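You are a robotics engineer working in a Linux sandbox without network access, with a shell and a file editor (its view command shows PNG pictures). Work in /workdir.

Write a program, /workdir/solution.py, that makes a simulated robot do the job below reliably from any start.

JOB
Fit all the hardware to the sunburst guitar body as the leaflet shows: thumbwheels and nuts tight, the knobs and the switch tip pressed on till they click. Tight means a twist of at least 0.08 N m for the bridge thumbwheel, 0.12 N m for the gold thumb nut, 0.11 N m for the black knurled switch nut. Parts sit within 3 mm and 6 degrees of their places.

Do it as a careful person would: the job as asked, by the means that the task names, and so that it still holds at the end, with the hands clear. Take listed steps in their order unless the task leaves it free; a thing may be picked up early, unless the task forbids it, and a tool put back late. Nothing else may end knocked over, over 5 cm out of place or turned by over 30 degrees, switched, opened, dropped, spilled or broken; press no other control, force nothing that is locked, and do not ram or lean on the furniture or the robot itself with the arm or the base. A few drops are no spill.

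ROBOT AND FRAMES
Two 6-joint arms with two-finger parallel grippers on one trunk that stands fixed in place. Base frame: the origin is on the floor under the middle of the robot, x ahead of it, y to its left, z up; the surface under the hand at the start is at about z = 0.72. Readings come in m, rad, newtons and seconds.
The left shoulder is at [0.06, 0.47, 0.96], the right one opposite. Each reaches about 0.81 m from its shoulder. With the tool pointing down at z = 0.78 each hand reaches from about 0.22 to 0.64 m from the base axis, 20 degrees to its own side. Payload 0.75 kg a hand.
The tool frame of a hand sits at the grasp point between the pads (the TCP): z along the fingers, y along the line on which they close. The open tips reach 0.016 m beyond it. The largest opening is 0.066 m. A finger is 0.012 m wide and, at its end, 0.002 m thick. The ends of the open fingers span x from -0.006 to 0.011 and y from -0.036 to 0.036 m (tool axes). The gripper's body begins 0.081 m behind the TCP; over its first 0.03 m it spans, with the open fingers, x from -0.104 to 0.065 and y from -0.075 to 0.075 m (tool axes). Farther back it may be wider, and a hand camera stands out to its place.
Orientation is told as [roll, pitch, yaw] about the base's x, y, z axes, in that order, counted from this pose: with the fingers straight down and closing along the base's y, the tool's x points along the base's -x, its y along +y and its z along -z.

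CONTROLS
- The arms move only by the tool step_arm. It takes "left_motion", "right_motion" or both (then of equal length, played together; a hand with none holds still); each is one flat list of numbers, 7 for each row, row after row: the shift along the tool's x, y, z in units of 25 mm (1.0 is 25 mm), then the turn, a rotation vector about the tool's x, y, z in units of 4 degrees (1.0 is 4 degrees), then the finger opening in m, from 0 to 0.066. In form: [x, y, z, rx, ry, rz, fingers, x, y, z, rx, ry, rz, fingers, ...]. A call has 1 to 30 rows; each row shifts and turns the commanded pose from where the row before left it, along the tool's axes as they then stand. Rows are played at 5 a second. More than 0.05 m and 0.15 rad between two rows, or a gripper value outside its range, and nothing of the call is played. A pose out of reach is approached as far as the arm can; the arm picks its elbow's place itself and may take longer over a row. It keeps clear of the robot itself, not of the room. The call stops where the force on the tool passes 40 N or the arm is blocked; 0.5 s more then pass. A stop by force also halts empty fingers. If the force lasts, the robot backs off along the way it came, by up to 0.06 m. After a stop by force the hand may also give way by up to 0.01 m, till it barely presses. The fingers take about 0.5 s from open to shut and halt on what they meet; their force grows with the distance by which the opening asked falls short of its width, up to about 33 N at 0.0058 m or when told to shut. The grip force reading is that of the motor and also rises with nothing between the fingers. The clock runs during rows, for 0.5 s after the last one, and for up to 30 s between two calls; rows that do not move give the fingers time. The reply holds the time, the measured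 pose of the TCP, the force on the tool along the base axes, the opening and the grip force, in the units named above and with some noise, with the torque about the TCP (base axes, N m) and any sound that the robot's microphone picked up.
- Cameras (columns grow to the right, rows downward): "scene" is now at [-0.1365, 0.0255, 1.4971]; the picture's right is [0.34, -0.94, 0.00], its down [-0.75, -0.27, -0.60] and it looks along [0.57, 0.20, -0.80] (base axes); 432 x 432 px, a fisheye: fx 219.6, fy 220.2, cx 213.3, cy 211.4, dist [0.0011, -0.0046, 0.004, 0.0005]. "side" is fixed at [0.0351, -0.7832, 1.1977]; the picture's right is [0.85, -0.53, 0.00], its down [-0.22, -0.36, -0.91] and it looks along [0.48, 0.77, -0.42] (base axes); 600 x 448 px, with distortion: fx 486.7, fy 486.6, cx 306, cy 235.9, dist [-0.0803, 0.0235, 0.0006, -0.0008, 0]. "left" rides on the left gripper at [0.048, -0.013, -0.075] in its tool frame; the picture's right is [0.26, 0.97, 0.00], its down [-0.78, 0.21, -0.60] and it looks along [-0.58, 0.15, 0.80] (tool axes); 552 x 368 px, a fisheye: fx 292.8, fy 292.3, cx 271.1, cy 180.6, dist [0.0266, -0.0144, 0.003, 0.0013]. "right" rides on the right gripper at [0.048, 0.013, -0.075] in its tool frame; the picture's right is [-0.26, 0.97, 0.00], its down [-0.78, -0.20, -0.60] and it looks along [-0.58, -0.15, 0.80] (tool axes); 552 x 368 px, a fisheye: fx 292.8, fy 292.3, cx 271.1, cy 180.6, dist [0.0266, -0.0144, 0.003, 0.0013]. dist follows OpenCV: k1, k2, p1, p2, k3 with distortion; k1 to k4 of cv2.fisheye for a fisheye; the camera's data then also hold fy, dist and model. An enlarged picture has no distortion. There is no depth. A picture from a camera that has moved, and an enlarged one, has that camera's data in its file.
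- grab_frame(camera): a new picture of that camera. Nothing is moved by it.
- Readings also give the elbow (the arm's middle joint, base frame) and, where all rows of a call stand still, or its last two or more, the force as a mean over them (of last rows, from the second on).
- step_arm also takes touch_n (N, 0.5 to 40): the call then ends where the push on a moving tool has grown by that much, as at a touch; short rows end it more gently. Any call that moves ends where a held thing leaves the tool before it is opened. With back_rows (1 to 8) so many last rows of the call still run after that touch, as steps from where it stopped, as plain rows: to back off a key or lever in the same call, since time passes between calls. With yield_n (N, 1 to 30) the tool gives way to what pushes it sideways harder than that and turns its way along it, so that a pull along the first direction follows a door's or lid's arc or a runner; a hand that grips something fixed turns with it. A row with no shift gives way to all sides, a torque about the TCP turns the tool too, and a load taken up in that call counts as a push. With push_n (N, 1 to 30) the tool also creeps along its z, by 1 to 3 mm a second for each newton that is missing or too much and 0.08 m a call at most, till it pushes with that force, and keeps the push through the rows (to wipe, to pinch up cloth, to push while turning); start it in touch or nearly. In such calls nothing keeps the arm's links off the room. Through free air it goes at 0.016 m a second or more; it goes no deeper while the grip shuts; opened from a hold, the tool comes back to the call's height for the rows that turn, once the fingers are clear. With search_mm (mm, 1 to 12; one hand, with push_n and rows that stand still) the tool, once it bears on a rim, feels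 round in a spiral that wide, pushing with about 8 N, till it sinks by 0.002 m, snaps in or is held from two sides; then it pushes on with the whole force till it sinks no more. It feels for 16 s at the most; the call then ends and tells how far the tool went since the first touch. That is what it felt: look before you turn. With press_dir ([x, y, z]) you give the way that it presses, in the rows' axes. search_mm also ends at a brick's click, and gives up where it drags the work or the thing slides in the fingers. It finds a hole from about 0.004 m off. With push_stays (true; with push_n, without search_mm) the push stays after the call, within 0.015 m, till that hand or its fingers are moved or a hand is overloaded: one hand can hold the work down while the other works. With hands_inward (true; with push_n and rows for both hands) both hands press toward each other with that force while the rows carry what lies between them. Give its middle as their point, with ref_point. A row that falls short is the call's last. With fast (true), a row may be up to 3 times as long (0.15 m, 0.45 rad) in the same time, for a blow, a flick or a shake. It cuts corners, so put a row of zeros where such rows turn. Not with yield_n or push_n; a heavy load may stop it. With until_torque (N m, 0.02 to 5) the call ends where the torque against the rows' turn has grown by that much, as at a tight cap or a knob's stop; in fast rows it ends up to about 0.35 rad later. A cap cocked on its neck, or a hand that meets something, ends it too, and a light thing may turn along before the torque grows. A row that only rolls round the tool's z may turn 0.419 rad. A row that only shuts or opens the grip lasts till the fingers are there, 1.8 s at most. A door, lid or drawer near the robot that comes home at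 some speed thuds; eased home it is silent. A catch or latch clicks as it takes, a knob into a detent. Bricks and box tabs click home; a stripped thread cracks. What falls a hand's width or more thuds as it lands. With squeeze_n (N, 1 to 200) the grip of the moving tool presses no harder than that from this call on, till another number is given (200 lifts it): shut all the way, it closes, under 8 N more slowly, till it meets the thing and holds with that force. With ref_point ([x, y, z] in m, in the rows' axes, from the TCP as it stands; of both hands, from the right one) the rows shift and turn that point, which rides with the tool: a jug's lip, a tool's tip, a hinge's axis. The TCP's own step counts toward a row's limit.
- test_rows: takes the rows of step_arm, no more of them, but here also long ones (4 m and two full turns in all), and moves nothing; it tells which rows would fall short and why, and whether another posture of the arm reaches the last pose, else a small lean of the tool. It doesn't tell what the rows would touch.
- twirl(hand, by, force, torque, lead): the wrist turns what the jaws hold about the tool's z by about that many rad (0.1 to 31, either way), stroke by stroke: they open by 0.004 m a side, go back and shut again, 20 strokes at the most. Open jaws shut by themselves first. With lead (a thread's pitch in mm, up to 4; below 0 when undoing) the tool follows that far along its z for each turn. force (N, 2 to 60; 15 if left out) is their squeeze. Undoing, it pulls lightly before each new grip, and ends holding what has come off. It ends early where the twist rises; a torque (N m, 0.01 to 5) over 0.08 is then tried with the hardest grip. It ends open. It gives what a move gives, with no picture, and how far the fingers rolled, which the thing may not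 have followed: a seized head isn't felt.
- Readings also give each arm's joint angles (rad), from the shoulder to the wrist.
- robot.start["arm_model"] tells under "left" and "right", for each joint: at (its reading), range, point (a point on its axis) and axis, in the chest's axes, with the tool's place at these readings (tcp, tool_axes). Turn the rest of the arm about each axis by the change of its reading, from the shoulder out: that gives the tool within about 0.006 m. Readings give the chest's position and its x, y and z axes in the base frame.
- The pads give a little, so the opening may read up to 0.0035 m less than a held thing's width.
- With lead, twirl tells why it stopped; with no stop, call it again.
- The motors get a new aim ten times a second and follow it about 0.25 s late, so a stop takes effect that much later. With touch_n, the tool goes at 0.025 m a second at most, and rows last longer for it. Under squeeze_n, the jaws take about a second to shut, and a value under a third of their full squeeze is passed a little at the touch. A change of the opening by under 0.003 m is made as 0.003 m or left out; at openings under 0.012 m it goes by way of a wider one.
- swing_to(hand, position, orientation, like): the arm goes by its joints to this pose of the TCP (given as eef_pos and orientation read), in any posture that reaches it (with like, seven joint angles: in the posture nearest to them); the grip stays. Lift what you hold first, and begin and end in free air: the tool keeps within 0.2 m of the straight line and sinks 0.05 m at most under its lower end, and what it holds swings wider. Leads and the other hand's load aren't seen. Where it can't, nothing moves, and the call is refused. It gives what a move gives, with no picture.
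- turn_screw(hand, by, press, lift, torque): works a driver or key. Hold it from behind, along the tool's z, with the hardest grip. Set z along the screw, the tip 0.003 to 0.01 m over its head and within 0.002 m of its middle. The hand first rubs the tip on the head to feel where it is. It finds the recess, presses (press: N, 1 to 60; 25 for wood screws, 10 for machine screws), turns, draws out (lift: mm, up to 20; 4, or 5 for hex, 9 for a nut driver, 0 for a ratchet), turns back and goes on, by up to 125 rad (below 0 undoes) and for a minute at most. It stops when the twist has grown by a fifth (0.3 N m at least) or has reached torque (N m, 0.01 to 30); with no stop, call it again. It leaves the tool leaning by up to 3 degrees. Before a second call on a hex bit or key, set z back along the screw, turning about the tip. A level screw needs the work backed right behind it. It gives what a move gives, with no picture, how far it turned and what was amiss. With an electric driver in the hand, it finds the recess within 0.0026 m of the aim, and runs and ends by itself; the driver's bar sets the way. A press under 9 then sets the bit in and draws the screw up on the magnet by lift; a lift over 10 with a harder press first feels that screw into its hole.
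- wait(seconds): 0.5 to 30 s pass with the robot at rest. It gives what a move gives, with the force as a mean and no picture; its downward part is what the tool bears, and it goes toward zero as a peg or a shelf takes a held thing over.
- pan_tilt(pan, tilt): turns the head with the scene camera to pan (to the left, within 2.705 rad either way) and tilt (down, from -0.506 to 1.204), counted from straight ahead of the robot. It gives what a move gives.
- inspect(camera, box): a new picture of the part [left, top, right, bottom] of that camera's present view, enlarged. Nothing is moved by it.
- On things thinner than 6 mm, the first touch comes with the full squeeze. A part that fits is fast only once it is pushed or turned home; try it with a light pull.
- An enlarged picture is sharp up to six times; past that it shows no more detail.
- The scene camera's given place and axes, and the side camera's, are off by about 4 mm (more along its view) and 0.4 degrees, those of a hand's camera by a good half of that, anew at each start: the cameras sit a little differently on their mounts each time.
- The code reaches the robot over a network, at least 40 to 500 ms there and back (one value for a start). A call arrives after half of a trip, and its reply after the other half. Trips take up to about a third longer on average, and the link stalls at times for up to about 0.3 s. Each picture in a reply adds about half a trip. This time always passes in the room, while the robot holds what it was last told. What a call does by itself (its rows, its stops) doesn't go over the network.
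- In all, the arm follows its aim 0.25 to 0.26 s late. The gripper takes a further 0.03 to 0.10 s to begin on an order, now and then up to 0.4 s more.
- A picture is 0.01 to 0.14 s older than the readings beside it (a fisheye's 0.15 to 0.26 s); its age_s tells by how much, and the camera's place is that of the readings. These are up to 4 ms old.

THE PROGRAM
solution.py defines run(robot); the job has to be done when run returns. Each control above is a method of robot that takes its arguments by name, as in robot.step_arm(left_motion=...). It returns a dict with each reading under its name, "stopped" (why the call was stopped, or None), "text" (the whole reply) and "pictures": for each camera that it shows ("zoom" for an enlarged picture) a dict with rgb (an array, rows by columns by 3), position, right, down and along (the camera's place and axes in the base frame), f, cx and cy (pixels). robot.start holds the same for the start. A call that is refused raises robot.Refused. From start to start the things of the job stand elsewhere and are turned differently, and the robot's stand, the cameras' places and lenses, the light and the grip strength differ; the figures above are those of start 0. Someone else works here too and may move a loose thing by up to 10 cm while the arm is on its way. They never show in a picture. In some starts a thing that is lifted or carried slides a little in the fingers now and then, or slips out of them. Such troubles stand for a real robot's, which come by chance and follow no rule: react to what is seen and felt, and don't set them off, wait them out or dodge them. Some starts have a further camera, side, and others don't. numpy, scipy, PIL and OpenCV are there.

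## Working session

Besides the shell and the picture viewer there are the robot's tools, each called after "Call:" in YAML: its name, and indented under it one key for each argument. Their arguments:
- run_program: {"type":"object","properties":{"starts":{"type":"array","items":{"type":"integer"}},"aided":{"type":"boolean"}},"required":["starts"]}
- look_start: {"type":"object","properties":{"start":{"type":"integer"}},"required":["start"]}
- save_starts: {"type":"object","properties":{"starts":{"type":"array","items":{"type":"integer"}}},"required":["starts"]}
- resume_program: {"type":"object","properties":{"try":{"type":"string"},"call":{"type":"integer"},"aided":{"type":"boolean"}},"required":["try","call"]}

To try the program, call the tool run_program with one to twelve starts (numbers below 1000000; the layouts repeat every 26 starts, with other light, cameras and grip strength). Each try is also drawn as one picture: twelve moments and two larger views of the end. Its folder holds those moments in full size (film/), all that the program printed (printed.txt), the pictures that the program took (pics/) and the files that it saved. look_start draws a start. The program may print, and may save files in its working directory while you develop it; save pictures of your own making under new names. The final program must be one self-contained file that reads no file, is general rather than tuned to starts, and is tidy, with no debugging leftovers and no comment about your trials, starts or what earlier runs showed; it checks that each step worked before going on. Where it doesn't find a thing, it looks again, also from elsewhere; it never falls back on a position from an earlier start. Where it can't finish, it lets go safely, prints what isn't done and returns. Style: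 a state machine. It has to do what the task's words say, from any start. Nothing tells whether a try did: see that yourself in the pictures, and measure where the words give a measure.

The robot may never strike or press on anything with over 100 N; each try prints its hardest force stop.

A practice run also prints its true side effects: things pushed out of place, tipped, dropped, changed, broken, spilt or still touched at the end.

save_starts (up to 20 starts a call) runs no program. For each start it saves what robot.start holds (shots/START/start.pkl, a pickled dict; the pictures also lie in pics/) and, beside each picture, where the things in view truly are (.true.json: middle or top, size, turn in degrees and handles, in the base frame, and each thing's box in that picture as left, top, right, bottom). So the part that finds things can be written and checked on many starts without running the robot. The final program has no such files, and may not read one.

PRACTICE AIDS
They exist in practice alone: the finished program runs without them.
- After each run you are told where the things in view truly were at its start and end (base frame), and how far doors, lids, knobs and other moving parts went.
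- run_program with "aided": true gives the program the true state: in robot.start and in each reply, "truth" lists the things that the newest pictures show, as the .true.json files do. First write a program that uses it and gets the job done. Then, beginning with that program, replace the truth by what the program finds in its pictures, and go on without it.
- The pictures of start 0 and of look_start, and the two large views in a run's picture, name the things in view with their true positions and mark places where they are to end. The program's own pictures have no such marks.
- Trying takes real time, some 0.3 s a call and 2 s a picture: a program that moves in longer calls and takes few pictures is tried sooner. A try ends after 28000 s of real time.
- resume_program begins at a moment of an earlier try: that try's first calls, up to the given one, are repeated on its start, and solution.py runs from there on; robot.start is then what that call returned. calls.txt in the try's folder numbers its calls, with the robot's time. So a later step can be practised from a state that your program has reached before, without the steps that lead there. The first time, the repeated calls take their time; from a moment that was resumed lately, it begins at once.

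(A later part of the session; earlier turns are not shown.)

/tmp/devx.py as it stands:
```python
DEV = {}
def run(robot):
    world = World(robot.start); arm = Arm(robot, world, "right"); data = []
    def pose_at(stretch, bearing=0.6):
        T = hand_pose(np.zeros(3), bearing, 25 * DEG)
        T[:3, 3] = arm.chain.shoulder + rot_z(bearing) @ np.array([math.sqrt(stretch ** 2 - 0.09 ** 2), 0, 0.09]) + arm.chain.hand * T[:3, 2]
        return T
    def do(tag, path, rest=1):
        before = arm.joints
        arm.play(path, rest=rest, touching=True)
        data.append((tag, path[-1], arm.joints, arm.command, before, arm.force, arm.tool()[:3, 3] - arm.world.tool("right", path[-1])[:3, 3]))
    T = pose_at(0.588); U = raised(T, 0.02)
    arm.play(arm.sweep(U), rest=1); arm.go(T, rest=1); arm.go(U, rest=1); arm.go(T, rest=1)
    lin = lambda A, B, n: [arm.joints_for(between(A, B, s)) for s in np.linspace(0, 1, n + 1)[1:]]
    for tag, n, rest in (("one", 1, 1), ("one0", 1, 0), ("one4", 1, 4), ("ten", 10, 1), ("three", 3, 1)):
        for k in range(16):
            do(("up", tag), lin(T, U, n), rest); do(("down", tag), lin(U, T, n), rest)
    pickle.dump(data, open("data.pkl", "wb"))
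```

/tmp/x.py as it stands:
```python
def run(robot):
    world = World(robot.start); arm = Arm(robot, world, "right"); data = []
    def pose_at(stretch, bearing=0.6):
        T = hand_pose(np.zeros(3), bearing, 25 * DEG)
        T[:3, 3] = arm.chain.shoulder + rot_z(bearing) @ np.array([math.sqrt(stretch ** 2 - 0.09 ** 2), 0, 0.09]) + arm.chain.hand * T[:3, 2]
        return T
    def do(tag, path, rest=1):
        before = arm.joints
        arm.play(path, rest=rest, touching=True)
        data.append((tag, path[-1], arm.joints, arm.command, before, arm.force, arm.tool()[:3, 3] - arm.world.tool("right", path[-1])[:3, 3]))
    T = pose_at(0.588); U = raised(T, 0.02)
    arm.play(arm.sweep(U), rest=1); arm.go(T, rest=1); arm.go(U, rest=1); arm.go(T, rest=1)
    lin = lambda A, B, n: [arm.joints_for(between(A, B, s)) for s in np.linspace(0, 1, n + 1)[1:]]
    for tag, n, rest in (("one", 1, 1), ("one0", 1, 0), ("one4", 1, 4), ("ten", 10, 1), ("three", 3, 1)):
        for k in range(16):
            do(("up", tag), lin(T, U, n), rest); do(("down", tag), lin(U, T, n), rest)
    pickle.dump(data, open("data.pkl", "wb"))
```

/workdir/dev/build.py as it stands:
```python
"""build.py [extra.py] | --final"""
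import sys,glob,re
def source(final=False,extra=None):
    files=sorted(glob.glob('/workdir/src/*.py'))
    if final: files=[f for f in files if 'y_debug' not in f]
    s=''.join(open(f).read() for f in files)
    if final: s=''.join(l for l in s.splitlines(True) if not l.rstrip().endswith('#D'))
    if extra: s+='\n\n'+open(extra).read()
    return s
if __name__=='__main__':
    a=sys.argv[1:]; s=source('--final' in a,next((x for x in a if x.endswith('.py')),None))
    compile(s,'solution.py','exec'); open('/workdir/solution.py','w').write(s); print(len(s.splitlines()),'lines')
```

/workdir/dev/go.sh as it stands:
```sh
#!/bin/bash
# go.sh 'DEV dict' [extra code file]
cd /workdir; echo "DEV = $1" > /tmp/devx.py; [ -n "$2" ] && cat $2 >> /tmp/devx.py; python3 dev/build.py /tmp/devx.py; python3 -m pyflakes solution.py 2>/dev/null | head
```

```bash
cd /workdir && cat src/l_job.py
```

```text
# ---------------------------------------------------------------- the job

class Step:
    """One part to fit. Its underside meets the seat at entry, slides to release, and is home at final (mm)."""

    def __init__(self, name, at, entry, release, final=None, pitch=0.0, twist=0.0, aside=0.0):
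        self.kind, self.at, self.aside = KINDS[name], np.array(at) * MM, aside * MM
        self.pitch, self.twist = pitch * MM, twist
        self.entry, self.release, self.final = entry * MM, release * MM, (release if final is None else final) * MM
        self.clicks, self.snug, self.shallow = name.endswith(("knob", "tip")), name.endswith("tip"), entry - release < 2
        self.turns = (self.release - self.final) / self.pitch if pitch else 0

    def place(self, z, turn=0.0):
        return pose(rot_z(turn), (*self.at, z))

    def offset(self, T):
        return np.linalg.norm(T[:2, 3] - self.at)

    def seat(self, world):
        return carry(world.body(), np.r_[self.at, max(self.final, 0)])

    def takes(self, z, offset, attempt):
        """Whether a tap that left the part at this height and offset has got it onto its seat."""
        if self.shallow:
            return z < self.entry + MM and offset < 0.8 * MM + 0.05 * attempt * MM + np.clip(self.entry - z, 0, MM)
        return offset < 2 * MM and self.entry - z > 0.8 * MM + 1.2 * max(0, offset - 0.8 * MM)

    def seats(self, T):
        """Whether a part that was let go is on its seat: home or, if it has to be fastened, ready for that."""
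        top = self.entry + (1.5 if self.shallow else -1.3) * MM if self.pitch or self.clicks else self.final + 2.5 * MM
        if self.kind.round:
            return T[2, 3] < top and self.offset(T) < 0.6 * self.kind.half[0] and lean(T) < 10 * DEG
        return T[2, 3] < top and self.offset(T) < 2.8 * MM and max(lean(T), abs(wrap(heading(T), math.pi))) < 5 * DEG


STEPS = (*(Step("thumbwheel", at, 21.1, 4.2, 1.8, pitch=0.75, twist=0.11) for at in POSTS),
         Step("tailpiece", (0, STUDS[0][1]), 22.1, 3.0, aside=28),
         Step("bridge", (0, POSTS[0][1]), 21.1, 8.0, aside=28),
         *(Step("thumb nut", at, 22.1, 21.3, 15.0, pitch=1.0, twist=0.13) for at in STUDS),
         *(Step(name, cavity[:2], 0, -CAVITY_DEPTH)
           for name, cavity in zip(("black pickup", "copper coil", "cream pickup"), CAVITIES)),
         *(Step("pickup ring", cavity[:2], 12.7, 0) for cavity in (CAVITIES[0], CAVITIES[2])),
         Step("coil cover", (0, 0), 12.4, 0),
         *(Step(name, at, 13.2, 4.9, 2.4) for name, at in zip(("amber knob",) * 2 + ("black knob",) * 2, POTS)),
         Step("jack", JACK_HOLE, 0, -18),
         Step("washer", SWITCH, 9.1, 4.5, 0),
         Step("switch nut", SWITCH, 9.1, 7.4, 1.6, pitch=1.0, twist=0.12),
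         Step("switch tip", SWITCH, 23.1, 20.5, 13.9))

State = enum.Enum("State", "SURVEY NEXT PLAN SEARCH PICK CARRY INSERT PRESS RELEASE CHECK REGRIP SCREW RECOVER GIVE_UP DONE")


class Job:
    """The state machine. Each state is the method of its name, which gives the state that follows."""

    TRIES = 20

    def __init__(self, robot):
        self.world = World(robot.start)
        self.arms = [Arm(robot, self.world, side) for side in SIDES]
        self.head, self.arm, self.steps = Head(robot, self.world), self.arms[0], list(STEPS)
        self.step = self.part = self.route = self.hold = self.thread = self.last_seen = None
        self.tries, self.doubts, self.felt = 0, 0, False
        self.steps = dev_steps(self.steps)  #D

    def run(self):
        state = State.SURVEY
        while state is not State.DONE:
            self.tries += state in (State.PICK, State.SEARCH, State.REGRIP, State.RECOVER)
            if self.tries > self.TRIES + (3 * self.thread.turns if self.thread else 0):
                state = State.GIVE_UP
            note_state(self, state)  #D
            try:
                state = getattr(self, state.name.lower())()
            except (Mishap, ValueError, IndexError, cv2.error) as mishap:
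                print("%s: %s" % (self.step.kind.name if self.step else "survey", mishap))
                note_mishap(self, state, mishap)  #D
                state = State.DONE if state is State.GIVE_UP else State.RECOVER

    def use(self, arm):
        """Makes an arm the working one, after parking the other."""
        if arm is not self.arm:
            travel(self.arm, park_pose(self.arm))
        self.arm = arm
        return arm

    def tiles(self, spots, distance):
        """Pictures round points, each taken by the nearer arm and turned by an angle from its bearing."""
        tiles = []
        for point, turn in spots:
            for arm in sorted(self.arms, key=lambda arm: np.linalg.norm(arm.chain.shoulder - point)):
                T = vantage(arm, point, distance, arm.bearing(point) + turn * DEG)
                if T is not None:
                    tiles.append(take_tile(self.use(arm), T, point))
                    break
        return tiles

    def scan(self, spots, distance, kinds):
        tiles = self.tiles(spots, distance)
        if tiles:
            take_stock(self.world, tiles, kinds)
            take_stock(self.world, tiles, doubtful(self.world), thorough=True)
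        note_stock(self.world)  #D

    def examine(self, kind):
        """Looks closely, from two sides, at each find of a kind that is unsure or does not stand upright."""
        world = self.world
        for _ in range(3):
            unsure = [part for part in world.loose(kind) if not part.find.examined
                      and (part.find.quality < SURE or lean(part.local) > 10 * DEG)]
            if unsure:
                point = carry(world.pose_of(unsure[0]), kind.middle)
                self.scan([(point, -70), (point, 70)], 0.22, [kind])
                for part in world.loose(kind):
                    part.find.examined |= np.linalg.norm(world.pose_of(part)[:3, 3] - point) < 0.04

    def survey(self):
        world = self.world
        for arm in self.arms:
            arm.play(arm.sweep(park_pose(arm)))
        world.take_in(self.head.turn_to(world.body()[:3, 3]))
        world.take_in(self.head.picture(carry(world.board(), np.c_[box_core(200, 250), np.zeros(4)] * MM)))
        for arm in self.arms:
            if not calibrate(self.use(arm)):
                raise Mishap("the %s hand does not see the body" % arm.side)
        rows = ((0.12, 0.34), (0.03, 0.38), (-0.06, 0.34), (-0.15, 0.38))
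        spots = [(carry(world.board(), np.array([x, side * y, 0])), 0) for side in (-1, 1) for x, y in rows]
        self.last_seen = spots[1][0]
        self.scan(spots, 0.33, list(KINDS.values()))
        return State.NEXT

    def next(self):
        if not self.steps:
            self.park()
            print("All the hardware is fitted.")
            return State.DONE
        self.step, self.part, self.thread, self.tries = self.steps.pop(0), None, None, 0
        for arm in self.arms:
            arm.heard = ""
        self.world.loosen("body", (0.7 * MM, 0.7 * MM, 0.25 * DEG))
        return State.PLAN

    def plan(self):
        if self.part not in self.world.parts:
            self.examine(self.step.kind)
        parts = [self.part] if self.part in self.world.parts else self.world.loose(self.step.kind)
        for self.part in sorted(parts, key=lambda part: (part.parent != "body", lean(part.local) > 10 * DEG)):
            self.route = Route(self.world, self.arms, self.part, self.step)
            self.hold = self.route.first_hold()
            note_plan(self)  #D
            if self.hold:
                return State.PICK
        return State.SEARCH

    def search(self):
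        """Looks for the part where it was last seen, then ever farther from there, then from other sides."""
        world, kind, part = self.world, self.step.kind, self.part
        if part in world.parts:
            self.last_seen = carry(world.pose_of(part), kind.middle)
            world.parts.remove(part)
        self.part = world.tracked = None
        near = np.r_[self.last_seen[:2], world.support(self.last_seen[None])]
        batches = [[(near + (0.03, 0, 0), -50), (near - (0.03, 0, 0), 50)]]
        for turn, xs, ys in ((0, (0.11, -0.02, -0.15), np.arange(-2, 3) * 0.18), (80, (0.16, 0.04, -0.08, -0.2), np.arange(-3, 4) * 0.17)):
            grid = carry(world.board(), np.array([(x, y, 0) for x in xs for y in ys]))
            grid[:, 2] = world.support(grid)
            grid = grid[np.argsort(np.linalg.norm(grid - near, axis=1))]
            batches += [[(point, turn) for point in sorted(grid[i:i + 4], key=lambda p: p[1])] for i in range(0, len(grid), 4)]
        for batch in batches:
            self.scan(batch, 0.31, [kind])
            self.examine(kind)
            if sum(other.kind is kind for other in world.parts) == COUNTS[kind.name]:
                return State.PLAN
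        if part and part.parent == "body" and self.thread and self.step.offset(part.local) < 6 * MM:
            world.parts.append(part)
            self.part, self.doubts = part, 2
            return State.REGRIP
        return State.PLAN if world.loose(kind) else State.GIVE_UP

    def pick(self):
        world, part, hold = self.world, self.part, self.hold
        arm, planned = self.use(hold.arm), lambda: world.frame(part.parent) @ hold.pose
        found = lambda: aligned(part.kind, world.pose_of(part), planned()) @ pose(rot_z(hold.skew))
        self.last_seen, self.thread, self.doubts, self.felt = found()[:3, 3], Thread(self.step), 0, False
        travel(arm, raised(planned() @ hold.grasp.tool, HOVER), hold.gap)
        look(arm)
        world.track(part, at_rest(world.pose_of(part), 2.5, 4))
        if not see_lying(arm, part, max(0.25, (0.46 if part.parent == "board" else 0.34) - 0.04 * self.tries)):
            return State.SEARCH
        moved = apart(planned(), found())
        if np.linalg.norm(moved[:3]) > 5 * MM or np.linalg.norm(moved[3:]) > 10 * DEG:
            return State.PLAN
        close_in(arm, part, lambda: found() @ hold.grasp.tool)
        take_hold(arm, part, hold.grasp, hold.skew)
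        rise(arm)
        return State.CARRY

    def carry(self):
        arm, part, planned = self.arm, self.part, self.hold.grasp
        see_held(arm, part)
        trace("HELD", arm.gap * 1e3, apart(inv(planned.tool), part.local) * 1e3, part.quality)  #D
        way = (self.route.next_stop(arm, Grasp(inv(part.local), planned.width, exact=planned.exact))
               or self.route.next_stop(arm, planned))
        if way is None:
            return State.GIVE_UP
        stop, self.hold = way
        trace("WAY", "goal" if stop.step else stop.parent, self.hold.cost, stop.to_go, self.hold.pose[:3, 3] * 1e3)  #D
        if stop is self.route.goal:
            return State.INSERT
        set_down(arm, part, stop.parent, self.hold)
        return State.PLAN

    def insert(self):
        arm, part, step = self.arm, self.part, self.step
        insert(arm, part, step, heading(self.hold.pose))
        tool = inv(part.local)
        self.world.track(part, spread(np.array([0.4, 0.4, 1.5]), 1), "body")
        if step.pitch:
            stroke(arm, self.thread, tool, self.hold.bearings)
        return State.PRESS if step.clicks else State.RELEASE

    def press(self):
        press(self.arm, 12 if self.step.snug and self.arm.load else HARDEST_PUSH, self.step)
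        return State.RELEASE

    def release(self):
        step, local = self.step, self.part.local
        self.arm.let_go(self.hold.gap)
        rise(self.arm)
        if self.fastened() or not (step.pitch or step.clicks) and local[2, 3] < step.release + 2 * MM:
            local[2, 3] = step.final
        return State.CHECK

    def fastened(self):
        return self.thread.tight() if self.step.pitch else self.step.clicks and self.arm.clicked()

    def check(self):
        """Looks at the part on its seat, and decides whether it is home, needs more work, or has to be taken again."""
        part, step, caught = self.part, self.step, self.thread.caught()
        if caught:
            part.local = step.place(self.thread.height(math.inf))
        seen = see_seated(self.arm, part, step, SEATED[:1] if caught else SEATED)
        note_check(self, seen)  #D
        if seen and step.pitch and part.quality > 0.6 and step.offset(part.local) < MM:
            self.thread.spun_to(part.local[2, 3])
        if not self.fastened():
            if self.doubts >= (4 if seen else 2) and not caught:
                return State.SEARCH
            if seen and not caught and not step.seats(part.local):
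                return State.PLAN
            if step.pitch or step.clicks or not (seen or self.felt):
                return State.REGRIP
        home = step.place(step.final, heading(part.local))
        if not part.kind.round:
            home[:2, 3] = part.local[:2, 3]
        self.world.count_as_fitted(part, home)
        print("Fitted: %s" % step.kind.name)
        return State.NEXT

    def regrip(self):
        """Goes back to the part on its seat: to press on its top, or to grip and turn it or feel that it is there."""
        world, part, step = self.world, self.part, self.step
        height = lambda: self.thread.height() if step.pitch else part.local[2, 3]
        stop = Stop(world, part, "body", step.place(height()), step)
        grasps = (pushers_of if step.clicks else grasps_of)(part.kind)
        holds = [hold for arm in self.arms for hold in stop.holds(arm, grasps)]
        hold = min(holds, key=lambda hold: hold.cost + (hold.grasp.handicap + 0.5 * (hold.arm is not self.arm) if hold.arm else 0))
        if hold.arm is None:
            return State.SEARCH
        arm, self.hold = self.use(hold.arm), hold
        note_plan(self)  #D
        goal = lambda: world.body() @ step.place(height(), heading(hold.pose)) @ hold.grasp.tool
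        travel(arm, raised(goal(), HOVER), hold.gap)
        see_seated(arm, part, step, SEATED[:1])
        close_in(arm, part, lambda: raised(goal(), 4 * MM * step.clicks))
        self.doubts += 1
        if step.clicks:
            arm.go(raised(goal(), -2.5 * MM), 0.002, rest=1, touching=True)
            note_picture(arm, part)  #D
            return State.PRESS
        arm.close_on(hold.grasp.width)
        self.doubts, self.felt = 0, True
        return State.SCREW if step.pitch else State.RELEASE

    def screw(self):
        screw_down(self.arm, self.part, self.thread, self.hold)
        rise(self.arm)
        return State.CHECK if self.fastened() else State.PLAN

    def recover(self):
        """Gets clear after a mishap, and finds out where the part is."""
        world, arm, part, step = self.world, self.arm, self.part, self.step
        if step is None:
            return State.SURVEY
        held, self.felt = part in world.parts and part.parent == arm.side, False
        world.loosen("body", (2 * MM, 2 * MM, 0.7 * DEG))
        if held and arm.holds():
            rise(arm)
            look(arm)
            if look(arm, around(world, part), HELD):
                return State.CARRY
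            self.put_aside()
            return State.SEARCH
        if held:
            world.track(part, spread(3, 8), "body")
        arm.let_go(max(arm.opening, arm.gap + 8 * MM, step.kind.grip_width + 6 * MM))
        rise(arm)
        if part not in world.parts or part.parent != "body" or step.offset(part.local) > (25 if held else 6) * MM:
            return State.SEARCH
        if held:
            part.local, self.doubts = step.place(step.release, math.pi * round(heading(part.local) / math.pi)), 1
            T = vantage(arm, step.seat(world), 0.18, heading(arm.tool() @ pose(DOWN)))
            if T is not None:
                travel(arm, T, OPEN)
        return State.CHECK

    def put_aside(self):
        way = self.route.next_stop(self.arm, self.hold.grasp, True)
        if way:
            set_down(self.arm, self.part, way[0].parent, way[1])

    def park(self):
        for arm in self.arms:
            travel(arm, park_pose(arm))

    def give_up(self):
        print("Not done: " + ", ".join(step.kind.name for step in [self.step] + self.steps if step))
        if self.part and self.part.parent == self.arm.side:
            self.put_aside()
        self.arm.let_go(max(self.arm.opening, self.arm.gap + 6 * MM))
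        rise(self.arm)
        if dev_go_on(self): return State.NEXT  #D
        self.park()
        return State.DONE


def run(robot):
    Job(robot).run()
```

```bash
cd /workdir && cat src/k_handle.py src/g_arm.py
```

```text
# ---------------------------------------------------------------- handling

CLEARANCE, HARDEST_PUSH = 0.042, 30
HELD = (spread(0.08, 0.15), spread(np.array([1.5, 0.4, 1.5]), np.array([1.5, 5, 1.5])),
        spread(np.array([4, 0.6, 4]), np.array([3, 14, 3])))
SEATED = (spread(0.1, 0.1), spread(np.array([0.7, 0.7, 3]), 2), spread(4, 8))


def travel(arm, goal, opening=None):
    """Goes to a pose by way of a height at which the hand and its load clear everything."""
    world, here = arm.world, arm.tool()
    way = apart(here, goal)
    if np.linalg.norm(way[:2]) > 0.02 or np.linalg.norm(way[3:]) > 0.25:
        points = np.vstack([finger_points(60), HAND_CORNERS] + [
            carry(part.local, part.kind.corners) for part in world.parts if part.parent == arm.side])
        up, over = (raised(T, max(0.0, world.body()[2, 3] + CLEARANCE - carry(T, points)[:, 2].min())) for T in (here, goal))
        path = arm.line(up) if up[2, 3] > here[2, 3] + 2 * MM else []
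        arm.play(path + arm.sweep(raised(over, 8 * MM), up), opening)
    arm.go(goal, 0.02, opening=opening, rest=1)


def rise(arm):
    arm.go(raised(arm.tool(), HOVER), 0.012, rest=1)


def look(arm, points=None, jumps=()):
    """Takes a picture, enlarged round the points if there are any, and updates the world from it."""
    world = arm.world
    box = None if points is None else zoom_box(world, arm.side, arm.tool() @ world.lens(arm.side), points, 110, 1.25)
    return world.take_in(arm.picture(box), jumps)


def around(world, part, *points):
    """The corners of a part, and some room round further points."""
    return np.vstack([carry(world.pose_of(part), part.kind.corners)] + [ball(point, 0.02) for point in points])


def vantage(arm, point, distance, bearing):
    """A pose from which a hand's camera sees a point between the fingers: steeply, and about along a bearing."""
    lens = arm.world.mount[arm.side][:3, 3]
    back = shift(*-(lens + distance * unit(np.array([-0.36, -lens[1] / 0.091, 1]))))
    turns, tilts = np.mgrid[-180:180:15, -17:44:12].reshape(2, -1)
    poses = np.array([hand_pose(point, bearing + turn * DEG, tilt * DEG) for turn, tilt in zip(turns, tilts)]) @ back
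    costs = 0.3 * posture_costs(arm, poses) + ((tilts + 17) / 20) ** 2 + (turns / 70) ** 2
    room = Room(arm.world, point)
    return next((poses[i] for i in np.argsort(costs) if costs[i] + room.cost(arm, poses[i], OPEN) < BLOCKED), None)


def take_tile(arm, T, point):
    """Goes to a pose and takes an enlarged picture round a point, to search for parts in."""
    world = arm.world
    travel(arm, T, OPEN)
    look(arm)
    view = arm.picture(zoom_box(world, arm.side, arm.tool() @ world.lens(arm.side), [point], 240))
    trace("TAG", view.number, "tile", point * 1e3)  #D
    world.take_in(view)
    return Tile(world, view)


def aligned(kind, T, like):
    """The pose T of a part, spun about its axis as near to another pose as its symmetry allows."""
    turn = heading(inv(T) @ like)
    return T @ pose(rot_z(turn if kind.round else math.pi * round(turn / math.pi)))


def see_lying(arm, part, least):
    """Looks closely at a loose part; tells whether a match of at least some quality lies about where it did."""
    world, T = arm.world, arm.world.pose_of(part)
    level = abs(part.kind.leans - lean(T)).min() < 5 * DEG
    jumps = [at_rest(T, sideways, turn) + spread(0.3, 0.2 if level else 3) for sideways, turn in ((0.1, 0.1), (3, 5), (9, 18))]
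    seen = look(arm, around(world, part, carry(T, part.kind.middle)), jumps)
    trace("LYING", part.kind.name, part.parent, seen, part.quality, apart(T, world.pose_of(part)) * 1e3)  #D
    return seen and part.quality > least


def see_held(arm, part, *points):
    if not look(arm, around(arm.world, part, *points), HELD):
        raise Mishap("the part is not seen in the fingers")
    note_status(arm.world, part)  #D


def close_in(arm, part, goal):
    """Lowers the open fingers round a part, to the pose that goal() gives, looking on the way."""
    for height, slack in ((9, 2.0), (0, 1.4), (0, 1.4), (0, 1.4)):
        arm.settle(raised(goal(), height * MM), slack * MM)
        look(arm, around(arm.world, part), SEATED[:2])
        trace("grasp miss", apart(goal(), arm.tool())[:3] * 1e3)  #D
        if arm.misses(goal()) < 1.8 * MM:
            return
    if arm.misses(goal()) > 3 * MM:
        raise Mishap("the fingers do not get round the part")


def take_hold(arm, part, grasp, skew):
    """Shuts the fingers on a part, which squares it to their faces, and follows it in the hand from then on."""
    world, kind, tool = arm.world, part.kind, pose(rot_z(skew)) @ grasp.tool
    if kind.height < 3 * MM:
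        arm.go(raised(arm.tool(), -2.5 * MM), 0.0015, rest=1, touching=True)
    miss = apart(np.eye(4), inv(arm.tool()) @ aligned(kind, world.pose_of(part), arm.tool() @ inv(tool)) @ tool)
    arm.close_on(skewed_width(kind, skew) if skew else grasp.width, min(grasp.width, kind.grip_width))
    skews = np.linspace(0, skew, 12)
    tool = pose(rot_z(np.interp(arm.gap + MM, skewed_width(kind, skews), skews))) @ grasp.tool
    part.parent, part.local = arm.side, nudge(miss * (1, 0, 1, 0, 1, 0)) @ inv(tool)
    world.track(part, spread(np.array([0.8, 0.5, 0.8]), np.array([1.5, 2.5, 8 if skew else 1.5])))


def set_down(arm, part, parent, hold):
    """Sets a held part down in the pose of a hold, and lets go."""
    world = arm.world

    def goal(height):
        T = world.frame(parent) @ hold.pose @ inv(part.local)
        tips = carry(T, finger_points(round(hold.gap / MM)))
        return raised(T, max(height, (world.support(tips) - tips[:, 2]).max()))

    travel(arm, goal(HOVER))
    look(arm)
    arm.go(goal(7 * MM), 0.01, rest=1)
    look(arm, None, HELD)
    arm.go(goal(0.0), 0.004, rest=1, touching=True)
    part.parent, part.local, world.tracked = parent, hold.pose, None
    arm.let_go(hold.gap)
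    rise(arm)


def wiggle(arm, start, radius, depth):
    """Joint angles that circle ever wider round a pose of the tool, come back to the middle and sink."""
    shares = np.linspace(0, 1, 12)[1:]
    radii = radius * np.minimum(1, 0.35 + 1.7 * shares)
    circle = [shift(r * math.cos(14.3 * s), r * math.sin(14.3 * s), -MM * s) for r, s in zip(radii, shares)]
    return [arm.joints_for(T @ start) for T in circle + [shift(z=-z) for z in np.linspace(MM, depth, 3)]]


def insert(arm, part, step, turn):
    """Feeds a held part onto its seat, by taps that are each checked, and slides it down as far as it goes freely."""
    world, axis = arm.world, part.local[:3, 2]
    goal = lambda z: world.body() @ step.place(z, turn) @ inv(part.local)

    def see():
        """The part's height, and how far it is off its seat."""
        look(arm)
        see_held(arm, part, step.seat(world))
        if axis @ part.local[:3, 2] < math.cos(8 * DEG):
            raise Mishap("the part has turned in the fingers")
        T = inv(world.body()) @ world.pose_of(part)
        return T[2, 3], step.offset(T)

    aside = world.body()[:3, 1] * -math.copysign(step.aside, goal(0)[:3, 0] @ world.body()[:3, 1])
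    travel(arm, shift(*aside) @ goal(step.entry + 20 * MM))
    see()
    arm.settle(goal(step.entry + 19 * MM), 2.5 * MM)
    arm.go(goal(step.entry + 6 * MM), 0.008, rest=1)
    see()
    for attempt in range(12):
        aim = shift(*rot_z(2.4 * attempt)[0] * (attempt > 3) * MM)
        arm.go(aim @ goal(step.entry + 2.5 * MM), 0.003, rest=1)
        if step.shallow:
            arm.go(goal(step.release - MM), 0.0015, rest=1, touching=True)
        elif attempt % 2:
            touch = aim @ goal(step.entry - 1.5 * MM)
            arm.play(arm.line(touch, 0.0015) + wiggle(arm, touch, 1.6 * MM, 2.5 * MM), rest=1, touching=True)
        else:
            arm.go(aim @ goal(step.entry - (3 + 0.1 * attempt) * MM), 0.0015, rest=1, touching=True)
        z, offset = see()
        if step.snug and offset < 1.7 * MM:
            press(arm, 9, step)
            z, offset = see()
        if arm.clicked() or step.takes(z, offset, attempt):
            break
    else:
        raise Mishap("the part does not find its seat")
    for depth in ((step.entry + step.release) / 2 - 2 * MM, step.release - 0.5 * MM, step.release - 2 * MM):
        if z > step.release + MM and not (step.shallow or step.snug):
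            arm.go(goal(depth), 0.003, rest=1, touching=True)
            z, offset = see()
    if offset > 2.8 * MM:
        raise Mishap("the part has gone down beside its seat")


def press(arm, hardest, step):
    """Pushes a part down ever harder until it clicks or the fingers slide past it, then eases off."""
    lowest = arm.tool()[2, 3] - (step.release - step.final) - 6 * MM
    for force in range(3, hardest + 1, 3):
        if not arm.clicked() and arm.tool()[2, 3] > lowest:
            arm.play([arm.pushing(force - 1.5), arm.pushing(force)], rest=1, touching=True)
    arm.play([arm.joints], rest=1, touching=True)


class Thread:
    """How far a nut has been screwed down: the turns made, the last heights seen, and the signs that it is tight."""

    def __init__(self, step):
        self.step, self.turns, self.strain, self.sightings = step, 0.0, 0.0, [(step.release, 0.0)] * 2

    def counted(self):
        return max(self.step.release - self.step.pitch * self.turns, self.step.final)

    def height(self, limit=0.7 * MM):
        """The height by the count of turns, corrected within a limit by what was seen."""
        return max(self.counted() + np.clip(np.median(self.sightings, 0)[1], -limit, limit), self.step.final)

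    def spun_to(self, z):
        """Takes note of a nut that has spun far down by itself."""
        if z < self.counted() - 3 * MM:
            self.turns = (self.step.release - z - MM) / self.step.pitch

    def sighted(self, z):
        self.sightings = self.sightings[-2:] + [(z, z - self.counted())]

    def stroked(self, angle, end):
        """Counts a stroke that ended "stiff", "free", or with the nut "lost" from the fingers.

        Past the end of the thread, the fingers slip round a tight nut or work their way off it.
        """
        self.turns += angle / (2 * math.pi)
        if end == "stiff":
            self.strain += 1 if self.turns > self.step.turns - 1 else 0.3
        elif self.turns > self.step.turns + 0.2:
            self.strain += 0.5 if end == "lost" else 0.2 * (self.strain >= 1)

    def caught(self):
        return self.strain >= 1 or np.median(self.sightings, 0)[0] < self.step.release - 0.7 * MM

    def tight(self):
        return self.strain >= 3 or self.caught() and self.turns > 2 * self.step.turns + 3

    def idles(self):
        return not self.caught() and self.turns > self.step.turns + 2


def arc(arm, step, tool, bearings, heights, pace=8 * DEG):
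    """Joint angles that take a grasp round a seat's axis, between two bearings and two heights."""
    rows = max(1, math.ceil(abs(bearings[1] - bearings[0]) / pace))
    return [arm.joints_for(arm.world.body() @ step.place(z, bearing) @ tool)
            for bearing, z in np.linspace(*np.array([bearings, heights]).T, rows + 1)[1:]]


def stroke(arm, thread, tool, bearings):
    """Turns the gripped nut from one bearing to the other, or until it goes stiff; gives the bearing reached."""
    step, middle, end = thread.step, sum(bearings) / 2, "lost"
    z = thread.height() - (0.3 if thread.caught() else 1.5) * MM
    lower = max(z + step.pitch * (bearings[1] - bearings[0]) / (2 * math.pi), step.final - MM)
    try:
        stiff = arm.play(arc(arm, step, tool, bearings, (z, lower)), touching=True, until_torque=step.twist)
        end = "stiff" if stiff else "free"
    finally:
        reached = middle + wrap(heading(inv(arm.world.body()) @ arm.tool() @ inv(tool)) - middle)
        thread.stroked(bearings[0] - reached, end)
        trace("STROKE", (bearings[0] - reached) / DEG, "of", (bearings[0] - bearings[1]) / DEG, end, "turns %.2f" % thread.turns, "strain", thread.strain, "z %.2f" % (thread.height() / MM), "seen", np.array(thread.sightings)[:, 0] / MM)  #D
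    return reached


def see_seated(arm, part, step, jumps):
    """Looks at the body, then closely at a part on its seat; tells whether the part is seen."""
    look(arm)
    arm.world.track(part, spread(np.array([0.12, 0.12, 1.5]), 0.7))
    return look(arm, around(arm.world, part, step.seat(arm.world)), jumps)


def screw_down(arm, part, thread, hold):
    """Turns a gripped nut, by strokes that get shorter toward the end, until it is tight or proves to idle."""
    world, step, tool, (first, last) = arm.world, thread.step, hold.grasp.tool, hold.bearings
    upright, start, looked = bool(tool[2, 2] < -0.98), first, (thread.turns, first)

    def span():
        free = max((step.turns - 0.4 - thread.turns) * 360, 100 if upright else 55)
        return min(first - last, (40 if thread.strain >= 1 else free) * DEG)

    while True:
        reached = stroke(arm, thread, tool, (start, start - span()))
        arm.let_go(hold.gap)
        if thread.tight() or thread.idles():
            return
        start = (first + last + span()) / 2
        back = arc(arm, step, tool, (reached, start), (thread.height(),) * 2, (18 if upright else 8) * DEG)
        arm.play(back, rest=1, fast=upright)
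        if thread.turns > looked[0] + 0.33 or abs(start - looked[1]) > 20 * DEG:
            part.local, looked = step.place(thread.height(math.inf)), (thread.turns, start)
            world.loosen("body", (0.3 * MM, 0.3 * MM, 0.1 * DEG))
            if see_seated(arm, part, step, SEATED[:1]) and part.quality > 0.45:
                thread.sighted(part.local[2, 3])
            trace("NUT", (part.local[:3, 3] - (*step.at, 0)) * 1e3, "q", part.quality)  #D
        arm.settle(world.body() @ step.place(thread.height(), start) @ tool, 1.6 * MM, 0.003)
        arm.close_on(hold.grasp.width)


# ---------------------------------------------------------------- arms

SIDES = ("left", "right")
DOWN = np.diag([-1.0, 1.0, -1.0])
OPEN = 0.066
JOINT_STIFFNESS = np.array([43, 265, 227, 10.4, 37, 10.4])


def tool_reading(reply, side):
    roll, pitch, yaw = reply[side + "_orientation"]
    return pose(rot_z(yaw) @ rot_y(pitch) @ rot((roll, 0, 0)) @ DOWN, reply[side + "_eef_pos"])


def hand_pose(point, bearing, tilt=0.0):
    """The tool at a point, its camera looking along a bearing, its fingers leaning that way by tilt."""
    return pose(rot_z(bearing) @ rot_y(-tilt) @ DOWN, point)


class Arm:
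    """One arm. Each joint trails its command by a bias, which is learnt, and by up to its friction band."""

    def __init__(self, robot, world, side):
        self.robot, self.world, self.side, self.chain = robot, world, side, world.chain[side]
        self.joints = self.command = self.chain.inverse(tool_reading(robot.start, side))
        self.bias, self.bias_doubt = np.zeros(6), 9.0
        self.opening, self.load, self.heard = OPEN, None, ""
        self.note(robot.start)

    def note(self, reply):
        joints = self.chain.inverse(tool_reading(reply, self.side))
        self.world.moved(self.side, joints - self.joints)
        self.bias_doubt += 6 * min(0.5, abs(joints - self.joints).max())
        self.joints = self.world.joints[self.side] = joints
        self.gap = reply[self.side + "_finger_gap"]
        self.listen(reply)
        self.force = np.array(reply[self.side + "_contact_force"])  #D
        self.moment = np.array(reply[self.side + "_moment"])  #D

    def listen(self, reply):
        self.heard += "".join(line for line in reply["text"].splitlines() if line.startswith("heard"))

    def tool(self):
        return self.world.tool(self.side, self.joints)

    def joints_for(self, T):
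        return self.chain.inverse(T) - self.world.offsets(self.side)

    def bearing(self, point):
        return math.atan2(point[1] - self.chain.shoulder[1], point[0] - self.chain.shoulder[0])

    def pushing(self, force):
        """The joint angles to aim at so that fingertips that are held fast push straight down with a force."""
        height = lambda q: carry(self.chain.forward(q), np.array([3, 0, 14]) * MM)[2]
        levers = np.array([height(self.joints + step) - height(self.joints) for step in np.eye(6) * 1e-4]) / 1e-4
        return self.joints - force * levers / JOINT_STIFFNESS

    def row(self, a, b):
        """The shift and the turn, in the units of a row, from one command to the next."""
        step = inv(self.chain.forward(a)) @ self.chain.forward(b)
        return np.r_[step[:3, 3] / 0.025, rotvec(step) / (4 * DEG)]

    def commands(self, path, longest):
        """Commands that lead the joints through a path, each joint pressed to the edge of its friction band."""
        commands, joints = [self.command], self.joints
        lag = self.command - self.bias - joints
        for goal in path:
            reach, change = math.hypot(*self.chain.wrist(self.chain.forward(goal))[:2]), goal - joints
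            band = np.array([2.2, 30 * reach, 6.4, 2.8, 3.7, 2.6]) * 1e-3
            lag, joints = np.clip(lag + band * change * abs(change) / 0.6e-3 ** 2, -band, band), goal
            ahead = goal + self.bias + lag
            length = np.linalg.norm(self.row(commands[-1], ahead).reshape(2, 3), axis=1).max()
            commands += list(np.linspace(commands[-1], ahead, 2 + int(length / longest))[1:])
        return commands[1:]

    def play(self, path, opening=None, rest=0, touching=False, **options):
        """Runs a path of joint angles; tells whether it was ended by the torque that the options name.

        Unless the hand ends touching something, what it missed the path's end by goes into the bias.
        """
        self.opening = self.opening if opening is None else min(opening, OPEN)
        commands = self.commands(path, 5.7 if options.get("fast") else 1.95)
        commands += [commands[-1] if commands else self.command] * rest
        for first in range(0, len(commands), 30):
            batch = [self.command] + commands[first:first + 30]
            rows = [round(float(value), 5) for a, b in zip(batch, batch[1:]) for value in (*self.row(a, b), self.opening)]
            try:
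                reply = self.robot.step_arm(**{self.side + "_motion": rows}, **options)
            except self.robot.Refused as refusal:
                raise Mishap(str(refusal)) from refusal
            self.note(reply)
            note_play(self, reply, path, touching, options)  #D
            self.command = self.joints if reply["stopped"] else batch[-1]
            if reply["stopped"]:
                self.bias_doubt += 2
                if "until_torque" in options and "torque" in reply["stopped"]:
                    return True
                raise Mishap(reply["stopped"])
        if not touching:
            gain = (self.bias_doubt + 0.1) / (self.bias_doubt + 1.1)
            self.bias, self.bias_doubt = self.bias + gain * (path[-1] - self.joints), gain
        if self.load and not self.holds():
            raise Mishap("the part has left the fingers")
        return False

    def holds(self):
        return self.load and self.gap > self.load - 4.5 * MM

    def clicked(self):
        return "snap" in self.heard or "click" in self.heard

    def close_on(self, width, least=None):
        """Shuts the fingers, and checks that they hold something of about that width."""
        self.play([], 0.0, rest=2, touching=True)
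        if not (least or width) - 4.5 * MM < self.gap < width + 2.5 * MM:
            raise Mishap("the fingers closed on %.0f mm, not on %.0f mm" % (self.gap / MM, width / MM))
        self.load, self.bias_doubt = least or width, self.bias_doubt + 0.5

    def let_go(self, opening):
        self.load = None
        self.play([], opening, rest=1, touching=True)

    @staticmethod
    def shares(a, b, pace):
        """How far along a move each row gets; the last rows are shorter."""
        d = apart(a, b)
        count = max(np.linalg.norm(d[:3]) / pace, np.linalg.norm(d[3:]) / min(0.11, 4 * pace), 1)
        steps = np.ones(math.ceil(count))
        if count > 1.5:
            steps = np.r_[0.5, steps[1:], 0.5, 0.2]
        return np.cumsum(steps) / steps.sum()

    def line(self, goal, pace=0.03, start=None):
        """Joint angles along a straight move of the true tool."""
        start = self.tool() if start is None else start
        return [self.joints_for(between(start, goal, share)) for share in self.shares(start, goal, pace)]

    def sweep(self, goal, start=None):
        """Joint angles along a move by the joints that neither sinks nor swings out far ahead."""
        start = self.tool() if start is None else start
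        a, b = self.chain.inverse(start), self.chain.inverse(goal)
        fine = [self.chain.forward(a + (b - a) * share) for share in np.linspace(0, 1, 9)]
        steps = np.array([apart(p, q) for p, q in zip(fine, fine[1:])])
        count = 8 * max(np.linalg.norm(steps[:, :3], axis=1).max() / 0.034, np.linalg.norm(steps[:, 3:], axis=1).max() / 0.115)
        path = []
        for share in self.shares(shift(), shift(count * 0.03), 0.03):
            T = self.chain.forward(a + (b - a) * share)
            T[2, 3] = max(T[2, 3], start[2, 3] + share * (goal[2, 3] - start[2, 3]))
            T[0, 3] = np.clip(T[0, 3], min(start[0, 3], goal[0, 3]), max(start[0, 3], goal[0, 3], 0.5))
            path.append(self.joints_for(T))
        return path

    def go(self, goal, pace=0.03, **options):
        return self.play(self.line(goal, pace), **options)

    def settle(self, goal, slack, pace=0.008):
        """Goes to a pose until the readings lie within a slack of it, which is narrower for the height."""
        for attempt in range(10):
            before = self.tool()
            if self.misses(goal) < slack * (1 + 0.15 * attempt):
                break
            self.go(goal, pace, rest=1)
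            if attempt and self.misses(goal) > 5 * MM and np.linalg.norm(apart(before, self.tool())[:3]) < 1.2 * MM:
                raise Mishap("the hand is held up")

    def misses(self, goal):
        return np.linalg.norm(apart(goal, self.tool())[:5] * (1, 1, 1.4, 0.03, 0.03))

    def picture(self, box=None):
        reply = self.robot.grab_frame(camera=self.side) if box is None else self.robot.inspect(camera=self.side, box=box)
        self.listen(reply)
        view = self.world.view(next(iter(reply["pictures"].values())), self.side, self.gap)
        keep_picture(view, self.world)  #D
        return view
```

```bash
cd /workdir && printf 'CAP=3300; FLAT={}; DROP={}\nSHOTS=True\n' > /tmp/x.py && dev/go.sh '{29:[19],32:[19],35:[19],36:[18,19],38:[19],56:[19],28:[19],39:[19],30:[18,19],34:[19],37:[19],33:[19]}' /tmp/x.py && tail -5 solution.py
```

```text
2649 lines


DEV = {29:[19],32:[19],35:[19],36:[18,19],38:[19],56:[19],28:[19],39:[19],30:[18,19],34:[19],37:[19],33:[19]}
CAP=3300; FLAT={}; DROP={}
SHOTS=True
```

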